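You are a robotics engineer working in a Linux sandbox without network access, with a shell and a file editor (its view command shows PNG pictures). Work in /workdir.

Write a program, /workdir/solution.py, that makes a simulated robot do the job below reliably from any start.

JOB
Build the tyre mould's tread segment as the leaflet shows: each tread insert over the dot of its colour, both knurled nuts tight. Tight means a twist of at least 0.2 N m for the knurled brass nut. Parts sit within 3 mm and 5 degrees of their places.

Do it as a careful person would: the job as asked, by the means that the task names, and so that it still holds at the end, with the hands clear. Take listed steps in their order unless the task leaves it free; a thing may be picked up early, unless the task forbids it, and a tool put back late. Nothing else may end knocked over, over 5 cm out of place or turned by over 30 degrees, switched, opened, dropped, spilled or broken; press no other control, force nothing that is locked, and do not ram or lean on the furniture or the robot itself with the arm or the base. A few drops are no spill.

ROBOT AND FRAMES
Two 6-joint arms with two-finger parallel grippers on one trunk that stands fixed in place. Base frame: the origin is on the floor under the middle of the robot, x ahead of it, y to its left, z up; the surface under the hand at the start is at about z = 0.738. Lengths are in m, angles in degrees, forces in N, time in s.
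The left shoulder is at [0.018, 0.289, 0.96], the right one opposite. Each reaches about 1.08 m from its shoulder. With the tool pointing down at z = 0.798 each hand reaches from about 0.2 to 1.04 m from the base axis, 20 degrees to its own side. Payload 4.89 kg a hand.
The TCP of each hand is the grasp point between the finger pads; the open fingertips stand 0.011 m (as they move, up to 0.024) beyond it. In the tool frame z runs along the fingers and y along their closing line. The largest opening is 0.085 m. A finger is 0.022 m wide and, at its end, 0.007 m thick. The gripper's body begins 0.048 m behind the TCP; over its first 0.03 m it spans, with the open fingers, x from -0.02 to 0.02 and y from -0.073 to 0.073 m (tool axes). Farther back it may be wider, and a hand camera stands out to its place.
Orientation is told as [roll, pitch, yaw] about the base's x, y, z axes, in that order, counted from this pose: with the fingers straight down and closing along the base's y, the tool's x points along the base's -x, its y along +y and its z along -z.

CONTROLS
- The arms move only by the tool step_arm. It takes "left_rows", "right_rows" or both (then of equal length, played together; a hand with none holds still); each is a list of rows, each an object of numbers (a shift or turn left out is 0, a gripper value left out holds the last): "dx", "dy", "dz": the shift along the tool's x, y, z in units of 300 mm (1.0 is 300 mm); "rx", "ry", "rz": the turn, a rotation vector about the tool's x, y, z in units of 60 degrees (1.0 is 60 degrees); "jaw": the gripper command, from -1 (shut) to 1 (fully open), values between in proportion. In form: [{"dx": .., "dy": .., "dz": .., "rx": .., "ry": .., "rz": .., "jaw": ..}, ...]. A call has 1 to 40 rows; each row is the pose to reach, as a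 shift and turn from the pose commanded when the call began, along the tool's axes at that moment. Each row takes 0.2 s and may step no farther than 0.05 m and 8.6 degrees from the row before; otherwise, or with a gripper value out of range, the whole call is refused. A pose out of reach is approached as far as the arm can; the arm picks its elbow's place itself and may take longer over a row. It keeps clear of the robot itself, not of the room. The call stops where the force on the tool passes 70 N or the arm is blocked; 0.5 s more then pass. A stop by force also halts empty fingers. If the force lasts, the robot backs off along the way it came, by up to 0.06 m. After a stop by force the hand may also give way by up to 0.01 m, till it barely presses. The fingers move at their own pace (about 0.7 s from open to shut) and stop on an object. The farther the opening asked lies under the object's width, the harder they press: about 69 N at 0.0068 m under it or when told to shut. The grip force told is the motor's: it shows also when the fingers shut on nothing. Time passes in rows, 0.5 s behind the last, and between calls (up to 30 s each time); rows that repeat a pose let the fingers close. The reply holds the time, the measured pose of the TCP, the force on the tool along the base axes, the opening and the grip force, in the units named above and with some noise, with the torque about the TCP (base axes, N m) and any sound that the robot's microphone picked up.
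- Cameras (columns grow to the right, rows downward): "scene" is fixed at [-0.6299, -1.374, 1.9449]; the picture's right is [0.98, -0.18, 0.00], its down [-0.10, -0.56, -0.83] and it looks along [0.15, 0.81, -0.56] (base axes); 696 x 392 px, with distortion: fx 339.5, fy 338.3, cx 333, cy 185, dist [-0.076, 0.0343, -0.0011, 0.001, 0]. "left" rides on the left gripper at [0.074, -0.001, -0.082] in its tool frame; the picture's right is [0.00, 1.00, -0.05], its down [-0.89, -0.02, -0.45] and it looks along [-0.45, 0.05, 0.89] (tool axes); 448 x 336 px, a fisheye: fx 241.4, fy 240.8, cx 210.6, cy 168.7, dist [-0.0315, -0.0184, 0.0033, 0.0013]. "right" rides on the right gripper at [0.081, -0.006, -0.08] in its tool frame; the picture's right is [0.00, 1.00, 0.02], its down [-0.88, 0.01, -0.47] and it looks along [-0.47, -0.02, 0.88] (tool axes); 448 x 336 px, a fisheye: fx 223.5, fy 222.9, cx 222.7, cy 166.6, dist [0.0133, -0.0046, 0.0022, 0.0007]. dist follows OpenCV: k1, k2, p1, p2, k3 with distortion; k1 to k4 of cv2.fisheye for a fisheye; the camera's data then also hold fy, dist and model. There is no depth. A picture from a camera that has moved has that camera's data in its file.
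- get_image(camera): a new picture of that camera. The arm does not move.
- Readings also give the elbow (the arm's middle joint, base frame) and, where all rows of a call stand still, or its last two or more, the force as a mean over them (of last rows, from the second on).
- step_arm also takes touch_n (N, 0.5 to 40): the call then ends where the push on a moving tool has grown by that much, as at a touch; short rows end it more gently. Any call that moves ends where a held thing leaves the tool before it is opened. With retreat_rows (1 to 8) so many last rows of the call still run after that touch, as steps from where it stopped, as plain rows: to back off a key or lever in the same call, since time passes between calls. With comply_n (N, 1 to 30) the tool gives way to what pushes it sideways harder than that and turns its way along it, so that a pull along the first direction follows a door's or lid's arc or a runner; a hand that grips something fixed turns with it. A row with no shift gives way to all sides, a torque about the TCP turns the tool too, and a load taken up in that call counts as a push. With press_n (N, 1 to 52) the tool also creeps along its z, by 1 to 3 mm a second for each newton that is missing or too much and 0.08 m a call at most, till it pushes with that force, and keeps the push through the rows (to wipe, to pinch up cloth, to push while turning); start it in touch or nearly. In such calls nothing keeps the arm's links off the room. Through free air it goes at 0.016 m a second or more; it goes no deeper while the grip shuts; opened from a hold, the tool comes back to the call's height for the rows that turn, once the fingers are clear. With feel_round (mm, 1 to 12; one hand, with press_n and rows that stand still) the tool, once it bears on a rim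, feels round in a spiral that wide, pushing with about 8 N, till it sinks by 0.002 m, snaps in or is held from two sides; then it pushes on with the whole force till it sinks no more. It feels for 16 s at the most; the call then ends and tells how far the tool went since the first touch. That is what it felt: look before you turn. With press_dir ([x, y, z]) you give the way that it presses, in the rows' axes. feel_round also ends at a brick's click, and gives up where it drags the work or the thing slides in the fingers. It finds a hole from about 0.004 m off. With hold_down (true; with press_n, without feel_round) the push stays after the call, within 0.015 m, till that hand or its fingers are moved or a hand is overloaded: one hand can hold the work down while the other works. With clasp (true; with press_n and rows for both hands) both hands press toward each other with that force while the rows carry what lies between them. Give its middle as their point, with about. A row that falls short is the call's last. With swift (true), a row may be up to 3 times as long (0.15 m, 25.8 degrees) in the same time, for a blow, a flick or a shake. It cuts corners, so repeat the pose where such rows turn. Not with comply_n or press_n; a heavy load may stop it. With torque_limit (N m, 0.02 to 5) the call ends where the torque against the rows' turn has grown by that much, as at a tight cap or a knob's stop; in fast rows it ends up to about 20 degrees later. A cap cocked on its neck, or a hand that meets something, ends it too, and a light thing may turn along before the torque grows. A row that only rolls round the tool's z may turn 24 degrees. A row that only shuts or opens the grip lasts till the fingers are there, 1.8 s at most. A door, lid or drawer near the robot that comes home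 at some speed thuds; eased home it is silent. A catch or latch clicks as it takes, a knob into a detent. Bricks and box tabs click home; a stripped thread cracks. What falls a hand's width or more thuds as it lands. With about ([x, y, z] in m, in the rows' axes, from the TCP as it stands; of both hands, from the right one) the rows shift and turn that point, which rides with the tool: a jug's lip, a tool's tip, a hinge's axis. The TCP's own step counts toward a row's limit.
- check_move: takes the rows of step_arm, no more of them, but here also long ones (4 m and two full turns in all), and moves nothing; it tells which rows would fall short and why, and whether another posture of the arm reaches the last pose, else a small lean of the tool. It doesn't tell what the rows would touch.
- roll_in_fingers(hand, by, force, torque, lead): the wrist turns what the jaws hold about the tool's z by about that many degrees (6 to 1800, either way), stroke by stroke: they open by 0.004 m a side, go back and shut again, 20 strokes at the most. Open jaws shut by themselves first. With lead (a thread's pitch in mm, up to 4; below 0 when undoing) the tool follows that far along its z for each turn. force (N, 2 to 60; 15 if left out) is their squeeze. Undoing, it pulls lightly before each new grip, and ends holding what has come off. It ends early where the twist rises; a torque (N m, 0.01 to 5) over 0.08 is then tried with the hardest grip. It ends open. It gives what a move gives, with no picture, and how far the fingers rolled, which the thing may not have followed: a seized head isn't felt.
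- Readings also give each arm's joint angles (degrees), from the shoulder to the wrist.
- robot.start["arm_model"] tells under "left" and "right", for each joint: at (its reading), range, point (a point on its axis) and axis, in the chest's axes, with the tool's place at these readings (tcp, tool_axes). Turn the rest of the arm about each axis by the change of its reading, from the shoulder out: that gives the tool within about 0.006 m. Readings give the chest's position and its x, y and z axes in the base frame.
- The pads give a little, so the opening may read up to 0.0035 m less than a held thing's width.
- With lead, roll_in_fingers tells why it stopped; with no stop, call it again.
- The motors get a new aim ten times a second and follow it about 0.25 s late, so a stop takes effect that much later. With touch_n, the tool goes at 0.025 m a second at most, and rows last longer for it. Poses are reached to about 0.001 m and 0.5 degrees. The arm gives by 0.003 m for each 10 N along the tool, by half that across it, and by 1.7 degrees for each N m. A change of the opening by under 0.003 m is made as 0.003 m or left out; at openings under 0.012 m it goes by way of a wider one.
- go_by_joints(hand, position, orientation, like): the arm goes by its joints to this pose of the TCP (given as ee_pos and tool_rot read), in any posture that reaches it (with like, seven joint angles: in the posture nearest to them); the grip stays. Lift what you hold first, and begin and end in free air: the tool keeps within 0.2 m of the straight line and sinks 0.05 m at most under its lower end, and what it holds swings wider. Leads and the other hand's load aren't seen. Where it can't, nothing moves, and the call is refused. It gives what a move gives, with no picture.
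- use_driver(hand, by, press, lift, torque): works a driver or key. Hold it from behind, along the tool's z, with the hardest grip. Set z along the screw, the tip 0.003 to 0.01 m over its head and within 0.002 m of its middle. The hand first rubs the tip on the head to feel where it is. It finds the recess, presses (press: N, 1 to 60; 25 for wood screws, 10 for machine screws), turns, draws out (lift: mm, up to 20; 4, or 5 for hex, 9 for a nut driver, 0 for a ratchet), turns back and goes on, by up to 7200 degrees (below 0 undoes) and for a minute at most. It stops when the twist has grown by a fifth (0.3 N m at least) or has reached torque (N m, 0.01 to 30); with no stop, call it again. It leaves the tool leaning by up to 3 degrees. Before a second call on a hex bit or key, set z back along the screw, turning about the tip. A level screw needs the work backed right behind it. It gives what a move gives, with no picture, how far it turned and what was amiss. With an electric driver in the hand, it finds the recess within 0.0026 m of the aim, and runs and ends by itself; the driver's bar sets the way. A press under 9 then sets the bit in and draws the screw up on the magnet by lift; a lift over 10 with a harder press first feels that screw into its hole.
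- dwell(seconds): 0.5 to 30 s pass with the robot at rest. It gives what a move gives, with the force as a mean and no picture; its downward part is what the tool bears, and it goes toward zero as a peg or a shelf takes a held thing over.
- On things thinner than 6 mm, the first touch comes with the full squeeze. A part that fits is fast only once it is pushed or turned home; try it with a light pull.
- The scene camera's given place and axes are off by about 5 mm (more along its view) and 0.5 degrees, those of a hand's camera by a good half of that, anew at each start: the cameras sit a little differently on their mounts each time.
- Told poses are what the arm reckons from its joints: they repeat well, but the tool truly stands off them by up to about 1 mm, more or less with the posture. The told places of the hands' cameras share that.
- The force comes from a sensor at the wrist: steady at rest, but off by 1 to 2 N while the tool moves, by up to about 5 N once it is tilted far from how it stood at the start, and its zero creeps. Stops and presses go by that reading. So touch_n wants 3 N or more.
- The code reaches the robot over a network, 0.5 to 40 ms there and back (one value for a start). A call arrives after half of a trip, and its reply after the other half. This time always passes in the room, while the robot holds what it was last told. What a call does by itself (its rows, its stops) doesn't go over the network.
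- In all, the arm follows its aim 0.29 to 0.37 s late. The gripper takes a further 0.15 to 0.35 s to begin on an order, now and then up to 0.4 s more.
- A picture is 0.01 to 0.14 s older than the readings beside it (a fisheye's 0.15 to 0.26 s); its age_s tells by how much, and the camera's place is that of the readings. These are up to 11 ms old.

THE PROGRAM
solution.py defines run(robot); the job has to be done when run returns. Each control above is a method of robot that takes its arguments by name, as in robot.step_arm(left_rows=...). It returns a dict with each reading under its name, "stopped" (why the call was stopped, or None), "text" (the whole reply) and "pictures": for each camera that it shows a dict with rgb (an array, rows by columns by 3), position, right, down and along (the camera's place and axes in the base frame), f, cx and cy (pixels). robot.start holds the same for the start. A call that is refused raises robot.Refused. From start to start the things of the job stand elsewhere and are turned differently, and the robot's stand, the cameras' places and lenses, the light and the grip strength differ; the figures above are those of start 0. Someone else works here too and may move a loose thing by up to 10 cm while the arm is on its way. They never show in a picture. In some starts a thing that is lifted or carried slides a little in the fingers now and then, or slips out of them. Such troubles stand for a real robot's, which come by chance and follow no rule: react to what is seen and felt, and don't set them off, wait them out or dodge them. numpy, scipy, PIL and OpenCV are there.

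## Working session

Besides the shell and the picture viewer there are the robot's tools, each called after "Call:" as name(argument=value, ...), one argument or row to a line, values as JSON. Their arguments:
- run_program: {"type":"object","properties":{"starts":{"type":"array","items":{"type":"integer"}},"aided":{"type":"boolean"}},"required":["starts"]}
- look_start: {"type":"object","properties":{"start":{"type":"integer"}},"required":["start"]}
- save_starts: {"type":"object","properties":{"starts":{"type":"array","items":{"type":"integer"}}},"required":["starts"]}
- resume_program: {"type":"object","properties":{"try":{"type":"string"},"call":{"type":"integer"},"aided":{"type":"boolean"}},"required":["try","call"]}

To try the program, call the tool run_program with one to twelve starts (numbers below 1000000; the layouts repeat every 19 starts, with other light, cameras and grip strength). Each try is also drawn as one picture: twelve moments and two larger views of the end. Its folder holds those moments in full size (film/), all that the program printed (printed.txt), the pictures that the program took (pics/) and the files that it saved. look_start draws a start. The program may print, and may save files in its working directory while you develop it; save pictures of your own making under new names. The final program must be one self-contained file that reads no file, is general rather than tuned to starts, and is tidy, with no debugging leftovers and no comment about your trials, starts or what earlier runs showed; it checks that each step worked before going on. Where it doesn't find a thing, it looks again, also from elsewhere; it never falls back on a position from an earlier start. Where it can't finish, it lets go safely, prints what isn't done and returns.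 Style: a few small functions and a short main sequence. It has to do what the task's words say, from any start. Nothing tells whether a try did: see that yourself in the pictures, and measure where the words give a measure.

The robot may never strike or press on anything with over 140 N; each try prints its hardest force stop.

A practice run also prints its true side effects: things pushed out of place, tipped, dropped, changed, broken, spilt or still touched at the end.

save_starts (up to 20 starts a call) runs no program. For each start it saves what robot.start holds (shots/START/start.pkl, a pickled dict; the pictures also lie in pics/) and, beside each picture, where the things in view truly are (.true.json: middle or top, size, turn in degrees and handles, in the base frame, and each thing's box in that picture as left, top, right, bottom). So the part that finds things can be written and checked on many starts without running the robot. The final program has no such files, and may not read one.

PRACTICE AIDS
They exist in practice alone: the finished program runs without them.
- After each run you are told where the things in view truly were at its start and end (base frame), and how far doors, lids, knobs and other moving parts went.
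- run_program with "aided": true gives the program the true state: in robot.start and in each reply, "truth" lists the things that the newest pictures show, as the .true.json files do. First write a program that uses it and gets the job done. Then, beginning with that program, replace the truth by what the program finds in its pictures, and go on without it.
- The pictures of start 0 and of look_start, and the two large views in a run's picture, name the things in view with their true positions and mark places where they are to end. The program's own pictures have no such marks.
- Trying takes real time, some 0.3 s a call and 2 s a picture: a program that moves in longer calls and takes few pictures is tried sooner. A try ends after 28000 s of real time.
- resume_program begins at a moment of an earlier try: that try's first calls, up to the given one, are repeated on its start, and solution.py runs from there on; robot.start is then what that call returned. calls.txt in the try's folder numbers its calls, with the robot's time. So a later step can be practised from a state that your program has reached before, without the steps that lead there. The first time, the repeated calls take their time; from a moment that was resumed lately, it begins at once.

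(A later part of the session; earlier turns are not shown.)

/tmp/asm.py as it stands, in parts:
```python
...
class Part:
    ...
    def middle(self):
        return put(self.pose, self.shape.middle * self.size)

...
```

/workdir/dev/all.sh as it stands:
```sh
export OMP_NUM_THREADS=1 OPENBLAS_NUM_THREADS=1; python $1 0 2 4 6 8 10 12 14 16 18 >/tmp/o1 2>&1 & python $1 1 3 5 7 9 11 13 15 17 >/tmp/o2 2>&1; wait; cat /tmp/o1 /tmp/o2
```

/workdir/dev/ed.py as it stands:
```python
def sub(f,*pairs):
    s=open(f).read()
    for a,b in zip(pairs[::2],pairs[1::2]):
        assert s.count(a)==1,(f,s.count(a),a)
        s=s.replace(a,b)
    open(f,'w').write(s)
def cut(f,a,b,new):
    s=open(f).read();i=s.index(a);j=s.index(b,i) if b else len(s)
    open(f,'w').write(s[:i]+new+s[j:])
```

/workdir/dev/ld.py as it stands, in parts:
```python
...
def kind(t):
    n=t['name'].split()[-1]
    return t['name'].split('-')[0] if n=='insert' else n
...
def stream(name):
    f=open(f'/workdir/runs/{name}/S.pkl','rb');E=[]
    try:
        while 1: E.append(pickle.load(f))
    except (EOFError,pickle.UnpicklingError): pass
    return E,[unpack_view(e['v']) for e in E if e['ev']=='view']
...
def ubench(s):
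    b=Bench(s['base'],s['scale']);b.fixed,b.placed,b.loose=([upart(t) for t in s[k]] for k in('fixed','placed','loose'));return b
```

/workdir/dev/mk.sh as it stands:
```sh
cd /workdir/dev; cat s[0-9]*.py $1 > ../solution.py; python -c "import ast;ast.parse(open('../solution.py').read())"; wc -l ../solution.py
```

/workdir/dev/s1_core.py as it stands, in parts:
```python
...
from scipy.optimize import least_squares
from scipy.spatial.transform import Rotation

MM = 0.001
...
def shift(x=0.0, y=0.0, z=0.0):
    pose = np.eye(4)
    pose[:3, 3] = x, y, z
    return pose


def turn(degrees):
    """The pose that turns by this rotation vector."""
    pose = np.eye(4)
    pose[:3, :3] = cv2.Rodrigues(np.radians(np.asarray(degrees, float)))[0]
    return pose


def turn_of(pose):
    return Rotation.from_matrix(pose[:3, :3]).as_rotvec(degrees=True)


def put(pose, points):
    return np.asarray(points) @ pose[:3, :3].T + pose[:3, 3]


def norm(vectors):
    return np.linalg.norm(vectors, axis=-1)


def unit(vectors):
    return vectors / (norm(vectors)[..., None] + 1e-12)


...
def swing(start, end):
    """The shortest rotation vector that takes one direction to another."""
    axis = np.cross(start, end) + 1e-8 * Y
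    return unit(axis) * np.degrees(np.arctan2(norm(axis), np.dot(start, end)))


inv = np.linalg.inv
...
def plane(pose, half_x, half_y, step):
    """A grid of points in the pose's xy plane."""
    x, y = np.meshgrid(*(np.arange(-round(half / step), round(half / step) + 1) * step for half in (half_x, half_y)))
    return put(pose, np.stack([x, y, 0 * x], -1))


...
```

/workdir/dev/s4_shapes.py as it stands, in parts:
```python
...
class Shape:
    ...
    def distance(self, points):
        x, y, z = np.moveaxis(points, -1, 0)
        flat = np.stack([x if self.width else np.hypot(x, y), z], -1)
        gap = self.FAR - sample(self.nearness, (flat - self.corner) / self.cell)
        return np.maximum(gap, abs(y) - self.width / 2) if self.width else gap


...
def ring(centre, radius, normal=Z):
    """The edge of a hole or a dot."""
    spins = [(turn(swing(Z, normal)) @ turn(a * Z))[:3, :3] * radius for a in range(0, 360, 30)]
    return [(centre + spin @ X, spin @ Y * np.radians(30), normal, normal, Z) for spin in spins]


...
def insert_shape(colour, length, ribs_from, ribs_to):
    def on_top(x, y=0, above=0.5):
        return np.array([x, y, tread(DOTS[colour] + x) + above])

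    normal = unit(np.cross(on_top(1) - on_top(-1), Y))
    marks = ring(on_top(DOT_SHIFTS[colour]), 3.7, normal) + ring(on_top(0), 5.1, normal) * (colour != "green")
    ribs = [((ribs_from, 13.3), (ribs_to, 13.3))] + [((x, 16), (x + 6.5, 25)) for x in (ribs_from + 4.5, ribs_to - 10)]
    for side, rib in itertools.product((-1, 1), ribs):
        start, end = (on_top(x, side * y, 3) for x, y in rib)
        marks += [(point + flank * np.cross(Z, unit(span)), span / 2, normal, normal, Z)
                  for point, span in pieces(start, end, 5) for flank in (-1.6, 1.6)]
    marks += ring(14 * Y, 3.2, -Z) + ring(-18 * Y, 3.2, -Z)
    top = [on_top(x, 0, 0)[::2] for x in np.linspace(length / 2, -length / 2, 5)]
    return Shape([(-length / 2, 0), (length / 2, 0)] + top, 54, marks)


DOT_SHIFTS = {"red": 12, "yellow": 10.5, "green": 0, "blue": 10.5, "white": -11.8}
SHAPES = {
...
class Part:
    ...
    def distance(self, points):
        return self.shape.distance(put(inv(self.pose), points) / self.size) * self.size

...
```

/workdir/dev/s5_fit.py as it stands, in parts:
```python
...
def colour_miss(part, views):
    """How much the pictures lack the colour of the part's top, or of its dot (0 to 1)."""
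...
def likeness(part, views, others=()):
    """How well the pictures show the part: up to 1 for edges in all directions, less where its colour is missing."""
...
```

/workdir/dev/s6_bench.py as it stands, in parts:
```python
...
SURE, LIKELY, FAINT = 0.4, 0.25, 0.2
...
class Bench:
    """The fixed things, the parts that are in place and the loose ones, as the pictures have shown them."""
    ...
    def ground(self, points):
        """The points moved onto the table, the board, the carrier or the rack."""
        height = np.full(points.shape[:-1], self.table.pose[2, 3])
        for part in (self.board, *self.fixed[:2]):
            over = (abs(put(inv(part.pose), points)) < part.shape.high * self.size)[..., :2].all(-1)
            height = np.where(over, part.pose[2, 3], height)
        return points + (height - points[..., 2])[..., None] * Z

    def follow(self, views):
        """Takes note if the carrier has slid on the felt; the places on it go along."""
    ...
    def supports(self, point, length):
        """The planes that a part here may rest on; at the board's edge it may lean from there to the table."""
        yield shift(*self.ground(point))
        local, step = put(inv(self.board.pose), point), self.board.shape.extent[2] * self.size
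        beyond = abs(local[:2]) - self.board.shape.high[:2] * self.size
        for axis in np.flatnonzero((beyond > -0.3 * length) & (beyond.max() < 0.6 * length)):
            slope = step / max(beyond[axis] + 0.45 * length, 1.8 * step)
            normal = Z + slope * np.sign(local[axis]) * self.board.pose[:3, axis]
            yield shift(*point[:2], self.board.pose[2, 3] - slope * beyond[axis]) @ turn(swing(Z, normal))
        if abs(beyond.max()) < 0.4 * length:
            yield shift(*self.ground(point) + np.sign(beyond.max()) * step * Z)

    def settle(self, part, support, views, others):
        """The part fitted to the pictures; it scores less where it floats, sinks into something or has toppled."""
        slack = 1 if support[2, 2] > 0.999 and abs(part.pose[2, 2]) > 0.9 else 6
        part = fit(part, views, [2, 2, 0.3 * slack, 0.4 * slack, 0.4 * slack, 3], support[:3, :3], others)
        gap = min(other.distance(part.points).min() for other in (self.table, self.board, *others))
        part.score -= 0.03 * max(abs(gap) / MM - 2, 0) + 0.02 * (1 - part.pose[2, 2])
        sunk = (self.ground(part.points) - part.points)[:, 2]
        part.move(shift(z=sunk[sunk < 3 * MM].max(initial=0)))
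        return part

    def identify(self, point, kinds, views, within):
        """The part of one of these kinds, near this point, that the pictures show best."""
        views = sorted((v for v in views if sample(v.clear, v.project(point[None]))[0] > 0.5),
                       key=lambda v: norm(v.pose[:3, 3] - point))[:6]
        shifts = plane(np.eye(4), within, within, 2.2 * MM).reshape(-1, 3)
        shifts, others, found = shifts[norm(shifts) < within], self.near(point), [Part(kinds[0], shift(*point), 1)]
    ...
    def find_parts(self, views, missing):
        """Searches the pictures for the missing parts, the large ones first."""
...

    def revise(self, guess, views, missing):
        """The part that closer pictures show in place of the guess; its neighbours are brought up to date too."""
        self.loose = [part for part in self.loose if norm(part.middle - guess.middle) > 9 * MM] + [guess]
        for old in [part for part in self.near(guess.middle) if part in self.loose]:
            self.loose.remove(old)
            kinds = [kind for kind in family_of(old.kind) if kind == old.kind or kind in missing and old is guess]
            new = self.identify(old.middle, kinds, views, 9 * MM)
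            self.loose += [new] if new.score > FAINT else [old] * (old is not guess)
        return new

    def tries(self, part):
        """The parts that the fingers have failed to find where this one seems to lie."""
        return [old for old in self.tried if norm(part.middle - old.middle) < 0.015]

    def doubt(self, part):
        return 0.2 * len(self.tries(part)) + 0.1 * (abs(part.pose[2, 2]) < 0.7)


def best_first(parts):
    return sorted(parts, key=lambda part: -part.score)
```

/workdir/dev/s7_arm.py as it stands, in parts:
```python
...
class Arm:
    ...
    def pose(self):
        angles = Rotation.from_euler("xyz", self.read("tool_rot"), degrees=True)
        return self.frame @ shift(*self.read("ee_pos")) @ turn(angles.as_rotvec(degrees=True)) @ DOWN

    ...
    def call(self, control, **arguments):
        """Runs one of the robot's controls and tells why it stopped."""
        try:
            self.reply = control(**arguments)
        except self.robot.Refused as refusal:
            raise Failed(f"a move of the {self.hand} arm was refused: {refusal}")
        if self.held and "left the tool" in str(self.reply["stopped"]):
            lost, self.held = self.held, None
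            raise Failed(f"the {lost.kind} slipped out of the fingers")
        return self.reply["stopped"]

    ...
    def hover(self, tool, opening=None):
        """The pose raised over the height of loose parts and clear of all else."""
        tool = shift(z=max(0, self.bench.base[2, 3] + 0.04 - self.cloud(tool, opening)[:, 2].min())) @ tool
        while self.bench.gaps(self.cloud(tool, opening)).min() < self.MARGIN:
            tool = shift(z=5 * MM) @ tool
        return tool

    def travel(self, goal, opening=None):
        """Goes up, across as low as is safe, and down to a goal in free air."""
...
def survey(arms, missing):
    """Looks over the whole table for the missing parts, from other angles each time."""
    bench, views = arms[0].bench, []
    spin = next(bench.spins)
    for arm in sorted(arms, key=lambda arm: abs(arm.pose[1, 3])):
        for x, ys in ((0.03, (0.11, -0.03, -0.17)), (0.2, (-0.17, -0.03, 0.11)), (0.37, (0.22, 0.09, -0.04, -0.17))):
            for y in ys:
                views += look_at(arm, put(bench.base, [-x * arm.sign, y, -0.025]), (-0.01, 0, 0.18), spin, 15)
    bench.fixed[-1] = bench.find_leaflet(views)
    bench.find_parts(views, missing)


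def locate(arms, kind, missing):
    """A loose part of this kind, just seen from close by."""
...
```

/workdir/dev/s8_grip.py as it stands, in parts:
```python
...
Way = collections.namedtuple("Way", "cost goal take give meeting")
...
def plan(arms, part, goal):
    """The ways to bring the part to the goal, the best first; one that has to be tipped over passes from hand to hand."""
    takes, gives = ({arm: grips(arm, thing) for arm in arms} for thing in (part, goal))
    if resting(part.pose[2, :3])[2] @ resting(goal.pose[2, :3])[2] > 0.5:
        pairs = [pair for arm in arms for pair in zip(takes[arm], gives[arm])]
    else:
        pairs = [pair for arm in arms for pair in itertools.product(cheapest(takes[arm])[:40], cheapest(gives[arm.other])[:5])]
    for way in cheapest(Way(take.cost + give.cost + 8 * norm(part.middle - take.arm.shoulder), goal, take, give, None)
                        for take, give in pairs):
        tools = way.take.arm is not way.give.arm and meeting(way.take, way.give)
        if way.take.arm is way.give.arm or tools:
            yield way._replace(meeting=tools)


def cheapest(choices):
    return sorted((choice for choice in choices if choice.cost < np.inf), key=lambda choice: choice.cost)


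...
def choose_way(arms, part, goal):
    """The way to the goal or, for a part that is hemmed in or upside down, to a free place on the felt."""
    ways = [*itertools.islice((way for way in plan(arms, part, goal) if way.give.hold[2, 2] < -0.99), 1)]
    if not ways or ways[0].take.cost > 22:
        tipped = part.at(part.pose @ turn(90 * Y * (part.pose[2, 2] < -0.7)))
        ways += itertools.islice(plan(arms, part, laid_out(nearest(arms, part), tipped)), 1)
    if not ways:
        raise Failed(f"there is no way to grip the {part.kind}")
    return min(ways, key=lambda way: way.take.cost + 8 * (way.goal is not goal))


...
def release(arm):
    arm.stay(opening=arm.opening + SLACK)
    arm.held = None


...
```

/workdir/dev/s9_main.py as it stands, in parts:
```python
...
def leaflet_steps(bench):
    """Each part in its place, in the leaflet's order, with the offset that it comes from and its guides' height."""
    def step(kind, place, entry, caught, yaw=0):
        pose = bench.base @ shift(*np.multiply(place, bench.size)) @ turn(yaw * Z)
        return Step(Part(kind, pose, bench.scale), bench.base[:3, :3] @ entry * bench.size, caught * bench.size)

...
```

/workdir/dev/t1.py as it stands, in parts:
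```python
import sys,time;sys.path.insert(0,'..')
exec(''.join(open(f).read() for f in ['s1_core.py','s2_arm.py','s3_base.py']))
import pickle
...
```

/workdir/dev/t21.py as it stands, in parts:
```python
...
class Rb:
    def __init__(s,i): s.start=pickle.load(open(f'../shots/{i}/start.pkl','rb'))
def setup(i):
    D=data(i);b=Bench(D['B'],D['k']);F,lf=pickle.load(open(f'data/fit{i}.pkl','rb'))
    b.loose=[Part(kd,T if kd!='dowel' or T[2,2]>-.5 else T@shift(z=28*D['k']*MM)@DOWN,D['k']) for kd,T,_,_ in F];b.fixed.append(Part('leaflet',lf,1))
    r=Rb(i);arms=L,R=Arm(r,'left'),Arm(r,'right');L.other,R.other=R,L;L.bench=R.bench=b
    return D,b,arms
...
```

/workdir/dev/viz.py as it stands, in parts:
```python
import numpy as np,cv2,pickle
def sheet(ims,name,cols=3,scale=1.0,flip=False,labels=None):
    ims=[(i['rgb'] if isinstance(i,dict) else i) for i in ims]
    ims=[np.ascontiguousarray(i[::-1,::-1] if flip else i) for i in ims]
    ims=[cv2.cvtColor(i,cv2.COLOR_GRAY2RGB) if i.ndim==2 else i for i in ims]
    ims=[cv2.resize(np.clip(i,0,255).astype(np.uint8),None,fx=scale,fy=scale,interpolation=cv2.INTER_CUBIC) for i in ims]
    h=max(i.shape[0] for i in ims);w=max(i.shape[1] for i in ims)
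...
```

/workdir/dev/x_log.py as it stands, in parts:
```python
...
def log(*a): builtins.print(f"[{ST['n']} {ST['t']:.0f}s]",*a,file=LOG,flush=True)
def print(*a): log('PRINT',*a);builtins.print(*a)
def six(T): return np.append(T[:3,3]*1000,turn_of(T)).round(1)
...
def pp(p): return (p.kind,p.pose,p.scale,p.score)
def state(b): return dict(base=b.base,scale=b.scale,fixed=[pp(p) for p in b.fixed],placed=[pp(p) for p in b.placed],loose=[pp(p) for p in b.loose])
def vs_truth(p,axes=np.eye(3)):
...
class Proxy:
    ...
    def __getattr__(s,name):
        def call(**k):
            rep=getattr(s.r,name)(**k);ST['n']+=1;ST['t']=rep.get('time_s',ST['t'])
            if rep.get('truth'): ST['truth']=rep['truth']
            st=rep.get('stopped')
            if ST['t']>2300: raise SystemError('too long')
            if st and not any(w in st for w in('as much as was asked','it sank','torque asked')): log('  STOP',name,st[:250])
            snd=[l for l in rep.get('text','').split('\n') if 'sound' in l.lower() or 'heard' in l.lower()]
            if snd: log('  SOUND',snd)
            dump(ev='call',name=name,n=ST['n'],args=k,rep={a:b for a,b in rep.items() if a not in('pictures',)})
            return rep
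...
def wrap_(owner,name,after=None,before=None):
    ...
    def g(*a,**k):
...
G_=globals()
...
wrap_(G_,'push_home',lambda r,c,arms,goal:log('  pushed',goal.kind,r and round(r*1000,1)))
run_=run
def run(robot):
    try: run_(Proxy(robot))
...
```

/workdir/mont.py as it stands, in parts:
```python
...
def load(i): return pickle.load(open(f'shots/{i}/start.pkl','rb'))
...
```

```bash
cd /workdir/dev; cat > t23.py <<'E'
from t21 import *
def desc(g):
    t=g.part.pose@g.hold
    return f'{g.arm.hand[0]}{g.cost:.0f}w{g.width*1000:.0f}l{np.degrees(np.arccos(-t[2,2]*.99999)):.0f}'
for i in map(int,sys.argv[1:]):
    D,b,arms=setup(i);out=[];t0=time.time();G={}
    for st in leaflet_steps(b):
        P=[p for p in b.loose if p.kind==st.part.kind];b.aim=[st.part]
        if P:
            p=min(P,key=b.doubt);s='';show=False
            for _ in range(3):
                try: w=choose_way(arms,p,st.part)
                except Failed: s+=' NO';show=True;break
                s+=' '+desc(w.take)+'/'+desc(w.give);show|=w.take.cost>18 or w.goal is not st.part or bool(w.meeting)
                if w.goal is st.part: G[p.kind[:3]]=max(G.get(p.kind[:3],0),round(w.give.cost));break
                b.loose.remove(p);p=w.give.part;b.loose.append(p);s+=' >'
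            if show: out.append(p.kind+s)
            b.loose.remove(p)
        b.placed.append(st.part)
    print(i,f'{time.time()-t0:.0f}s',*G.values(),'|',', '.join(out),flush=True)
E
bash all.sh t23.py
```

```text
0 27s 8 2 0 0 1 5 24 10 0 3 | red l22w51l0/l8w51l0, yellow l5w30l0/l4w30l0 > l0w51l0/l2w51l0, pin r20w9l0/l4w11l0
2 26s 0 7 1 0 1 5 24 10 1 3 | 
4 25s 3 24 0 6 0 5 24 10 1 3 | 
6 26s 1 2 1 0 0 5 22 10 57 3 | dowel r15w10l0/l22w10l0
8 27s 0 1 0 6 0 5 20 10 1 3 | 
10 24s 0 2 0 0 0 6 26 10 1 3 | 
12 34s 1 2 0 0 0 5 24 10 1 3 | nut l14w28l3/l12w28l28 > l3w28l0/l3w28l0
14 38s 1 2 0 0 0 5 23 10 0 3 | clamp r4w46l0/r4w46l0 > l1w50l0/l0w50l0, nut r14w28l5/r14w28l28 > l3w28l0/l3w28l0
16 31s 1 1 1 1 0 5 23 10 1 3 | 
18 26s 6 8 0 0 0 6 25 10 0 3 | yellow l17w51l14/l28w51l14 > l8w51l0/l8w51l0
1 34s 0 1 0 1 0 5 19 10 1 3 | yellow l4w32l0/l4w32l0 > l4w32l0/l4w32l0 > l0w54l0/l1w54l0, dowel r15w10l0/l19w10l0, nut r2w29l0/l2w29l0
3 24s 0 2 1 12 0 6 26 10 0 3 | 
5 26s 1 2 0 0 0 6 27 10 1 3 | 
7 33s 0 2 1 0 1 6 25 10 1 3 | yellow l4w30l0/l5w30l0 > l0w51l0/l2w51l0, green l4w44l0/l5w44l0 > l0w51l0/l1w51l0, blue l4w34l0/l4w34l0 > l1w51l0/l0w51l0, nut r12w27l2/r13w27l28 > l3w27l0/l3w27l0
9 26s 0 2 0 0 1 5 22 10 1 3 | yellow l5w31l0/l4w31l0 > l0w53l0/l2w53l0, dowel r15w10l0/l22w10l0
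11 26s 7 1 0 1 0 5 21 10 1 3 | 
13 25s 1 2 0 1 0 5 22 10 0 3 | dowel r15w10l0/l22w10l0
15 29s 0 2 0 3 0 6 27 10 0 3 | clamp r9w45l14/r9w45l14 > l0w49l0/l0w49l0
17 28s 2 2 0 0 0 6 26 11 1 3 | pin r14w11l0/r14w11l0 > l15w9l0/r2w11l0, pin l20w11l15/l20w11l15 > l15w9l0/r4w11l0, dowel r28w9l15/r19w9l15 > l15w9l0/r26w9l0, clamp r5w49l15/r5w49l14 > l0w49l0/l0w49l0
```

```bash
cd /workdir/dev; python - <<'E'
from ed import *
sub('s1_core.py',"from scipy.spatial.transform","from scipy.spatial import ConvexHull\nfrom scipy.spatial.transform")
sub('s8_grip.py',
'''    for way in cheapest(Way(take.cost + give.cost + 8 * norm(part.middle - take.arm.shoulder), goal, take, give, None)
                        for take, give in pairs):''',
'''    least = min((give.cost for arm in arms for give in gives[arm]), default=0)
    for way in cheapest(Way(take.cost + give.cost - least + 8 * norm(part.middle - take.arm.shoulder), goal, take, give, None)
                        for take, give in pairs if give.cost < np.inf):''',
"ways[0].take.cost > 22","ways[0].cost > 24","way.take.cost + 8 * (way.goal is not goal)","way.cost + 10 * (way.goal is not goal)")
sub('s6_bench.py',
'''            yield shift(*self.ground(point) + np.sign(beyond.max()) * step * Z)
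''','''            yield shift(*self.ground(point) + np.sign(beyond.max()) * step * Z)
        if self.over_carrier(point, min(0.3 * length, 0.015)):
            yield self.perch(point, min(0.5 * length, 0.03))

    def over_carrier(self, point, margin=0.0):
        return (abs(put(inv(self.mould[0].pose), point)) < self.mould[0].shape.high * self.size + margin)[:2].all()

    def perch(self, point, radius):
        """The plane on which a thing of this radius comes to rest on the carrier, its pegs and its parts."""
        pegs = put(self.mould[0].pose, np.multiply([(x, y, 10) for x in DOTS.values() for y in PEGS], self.size))
        floor = self.ground(plane(shift(*point), radius, radius, self.STEP)).reshape(-1, 3)
        tops = np.vstack([pegs, floor, point - Z] + [part.points for part in self.placed])
        faces = ConvexHull(tops[norm((tops - point)[:, :2]) < radius]).equations
        faces = faces[faces[:, 2] > 0.3]
        heights = -(faces[:, :2] @ point[:2] + faces[:, 3]) / faces[:, 2]
        return shift(*point[:2], heights.min()) @ turn(swing(Z, faces[heights.argmin(), :3]))
''',
"+ 0.02 * (1 - part.pose[2, 2])","+ 0.02 * (1 - part.pose[2, 2]) + 0.1 * self.over_carrier(part.middle)",
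'''    def revise(self''','''    def find_fallen(self, views, kind):
        """Searches on and beside the carrier, where the colours give no hint, for a part that has fallen."""
        points = plane(self.mould[0].pose @ shift(z=0.02), 0.16, 0.06, 0.02).reshape(-1, 3)
        found = best_first(self.identify(point, [kind], views, 15 * MM) for point in points)[:4]
        part = best_first(found + [self.identify(part.middle, [kind], views, 8 * MM) for part in found])[0]
        self.loose += [part] * bool(part.score > FAINT)

    def revise(self''',
'''        return 0.2 * len(self.tries(part)) + 0.1 * (abs(part.pose[2, 2]) < 0.7)''',
'''        """What speaks against taking this part next; one that has fallen on the carrier is in the way."""
        return 0.2 * len(self.tries(part)) + 0.1 * (abs(part.pose[2, 2]) < 0.7) - 0.5 * self.over_carrier(part.middle)''')
sub('s4_shapes.py',"    marks += ring(14 * Y, 3.2, -Z) + ring(-18 * Y, 3.2, -Z)\n","    marks += [piece for y in PEGS for piece in ring(y * Y, 3.2, -Z)]\n",
"DOT_SHIFTS = {","PEGS = 14, -18\nDOT_SHIFTS = {")
sub('s7_arm.py','''            lost, self.held = self.held, None
''','''            lost, self.held = self.held, None
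            self.bench.loose = [part for part in self.bench.loose if part.kind != lost.kind]  # all are sought anew
''','''    bench.find_parts(views, missing)
''','''    bench.find_parts(views, missing)
    if sum(part.kind == missing[0] and part.score > SURE for part in bench.loose) < missing.count(missing[0]):
        bench.find_fallen(views, missing[0])
''')
sub('x_log.py',"ST['t']>2300","ST['t']>2800","run_=run\n",'''wrap_(Bench,'find_fallen',lambda r,c,b,views,k:log('fallen',k,f'{time.process_time()-c[0]:.0f}s',[(round(p.score,2),put(inv(b.base),p.middle)*1000,vs_truth(p)) for p in b.loose[c[1]:]]),lambda b,v,k:(time.process_time(),len(b.loose)))
wrap_(Bench,'follow',lambda r,c,b,v:b.mould[0].pose is not c and log('  FOLLOW',six(inv(b.base)@b.mould[0].pose)[[0,1,5]]),lambda b,v:b.mould[0].pose)
run_=run
''',"loose=[pp(p) for p in b.loose])","loose=[pp(p) for p in b.loose],tried=[pp(p) for p in b.tried])")
sub('ld.py',"for k in('fixed','placed','loose'));return b","for k in('fixed','placed','loose'));b.mould=[b.fixed[0]]+b.fixed[2:4];return b")
import pickle
K=['insert','pin','dowel','plate','clamp','nut']
plan={9:0,10:0,11:1,18:1,1:2,5:2,12:3,17:3,4:4,13:4,15:5,16:5}
key={tuple(pickle.load(open(f'../shots/{i}/start.pkl','rb'))['left_ee_pos']):(i,K[k:]) for i,k in plan.items()}
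open('x_drop.py','w').write(f'''
DROP={key!r}
def pre_seat(arm,place,step):
    if 'drops' not in ST:
        i,ST['drops']=DROP[min(DROP,key=lambda k:norm(np.subtract(k,arm.robot.start['left_ee_pos'])))];ST['rng']=np.random.default_rng(i+SEED)
        ST['drops']=[ST['rng'].choice(list(DOTS)) if k=='insert' else k for k in ST['drops']]
    if place.kind in ST['drops'] and (place.kind in DOTS or ST['rng'].random()<.65):
        ST['drops'].remove(place.kind)
        end=shift(*step.entry)@place.pose@inv(arm.held.pose);back=unit((arm.pose-end)[:3,3]*[1,1,0])*ST['rng'].uniform(0,.05)
        arm.travel(arm.hover(shift(*back)@end));log('DROP',place.kind,put(inv(arm.bench.base),put(arm.pose,arm.held.middle))*1000)
        held=arm.held;release(arm);arm.held=held
        arm.call(lambda:dict(arm.reply,stopped='left the tool'))
wrap_(G_,'seat',None,pre_seat)
SEED=0
''')
E
export OMP_NUM_THREADS=1; python t23.py 4 6 & python t23.py 17 18; wait; cat t31.py
```

```text
17 26s 2 2 0 0 0 6 26 11 1 3 | pin r14w11l0/r14w11l0 > l15w9l0/r2w11l0, pin l20w11l15/l20w11l15 > l15w9l0/r4w11l0, dowel r28w9l15/r19w9l15 > l15w9l0/r26w9l0, clamp r5w49l15/r5w49l14 > l0w49l0/l0w49l0
4 30s 3 2 0 6 0 5 24 10 1 3 | yellow l3w52l0/l3w52l0 > l0w52l0/l2w52l0
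18 27s 3 8 0 0 0 6 25 10 0 3 | red l5w40l0/l4w40l0 > l9w51l0/l3w51l0, yellow l17w51l14/l28w51l14 > l8w51l0/l8w51l0
6 29s 1 2 1 0 0 5 22 10 0 3 | dowel r15w10l0/l22w10l0, clamp r4w47l1/r4w47l0 > l0w51l0/l0w51l0
from ld import *
cv2.setNumThreads(1)
for name in sys.argv[1:]:
    E,V=stream(name);s=[e for e in E if e['ev']=='survey'][0];b=ubench(s['state']);t=time.time()
    b.find_parts([V[i] for i in s['views']],s['missing']);print(name,f'{time.time()-t:.0f}s',' '.join(f'{p.kind}{p.score*100:.0f}'+'L'*bool(p.pose[2,2]<.7) for p in b.loose))
    e=[e for e in E if e['ev']=='revise'][0];p=b.revise(upart(e['guess']),[V[i] for i in e['views']],e['missing']);print(p.kind,p.score,len(b.loose))
```

```bash
cd /workdir/dev; cat > t43.py <<'E'
from ld import *
cv2.setNumThreads(1)
FAINT=-1
for arg in sys.argv[1:]:
    name,n=arg.split(':');E,V=stream(name);s=[e for e in E if e['ev']=='survey' and e['n']>=int(n)][0];b=ubench(s['state']);t=time.time();b.loose=[]
    b.find_fallen([V[i] for i in s['views']],s['missing'][0]);p=b.loose[0];print(name,f'{time.time()-t:.0f}s',p.kind,round(p.score,2),put(inv(b.base),p.middle)*1000,p.pose[2,:3],flush=True)
    e=[e for e in E if e['ev']=='confirm'][-1];b=ubench(e['state']);t=time.time();b.follow(V[e['first']:e['first']+3]);m=inv(b.base)@b.fixed[0].pose;print(' follow',m[:2,3]*1000,turn_of(m)[2],time.time()-t)
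E
export OMP_NUM_THREADS=1 OPENBLAS_NUM_THREADS=1; timeout 560 python t43.py 013_start6:430 013_start17:500 013_start7:700 013_start4:570 & timeout 560 python t43.py 013_start14:600 013_start0:250; wait
```

```text
013_start14 92s clamp 0.5 [-110.22    0.87   21.41] [-0. -0.  1.]
 follow [0.52 1.29] -0.04528368974979007 0.10386228561401367
013_start0 82s white 0.21 [39.01 -0.39 17.01] [0. 0. 1.]
 follow [-0.33  1.37] 0.028341570718845407 0.10116887092590332Traceback (most recent call last):
  File "/workdir/dev/t43.py", line 6, in <module>
    b.find_fallen([V[i] for i in s['views']],s['missing'][0]);p=b.loose[0];print(name,f'{time.time()-t:.0f}s',p.kind,round(p.score,2),put(inv(b.base),p.middle)*1000,p.pose[2,:3],flush=True)
                                                                ~~~~~~~^^^
IndexError: list index out of range
```

```bash
cd /workdir/dev; cat > t44.py <<'E'
from ld import *
E,V=stream('013_start6');s=[e for e in E if e['ev']=='survey' and e['n']>=430][0];b=ubench(s['state']);b.loose=[];W=[V[i] for i in s['views']]
st=Bench.settle
def f(self,part,support,views,others):
    r=st(self,part,support,views,others)
    if not np.isfinite(r.score):
        print(part.pose,r.pose,likeness(r,views,others),colour_miss(r,views),[o.distance(r.points).min() for o in others]);sys.exit()
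    return r
Bench.settle=f
FAINT=-1
b.find_fallen(W,'dowel');print(b.loose)
E
timeout 500 python t44.py
```

```text
[]
```

```bash
cd /workdir/dev; python - <<'E'
from ed import *
sub('s6_bench.py','''        sunk = (self''','''        part.score -= any(other.distance(part.middle[None])[0] < 0 for other in self.placed)
        sunk = (self''')
E
cat x_log.py x_drop.py > x_both.py; bash mk.sh x_both.py; cd ..; python -c "import solution" && rm -f log.txt S.pkl
```

```text
1358 ../solution.py
```

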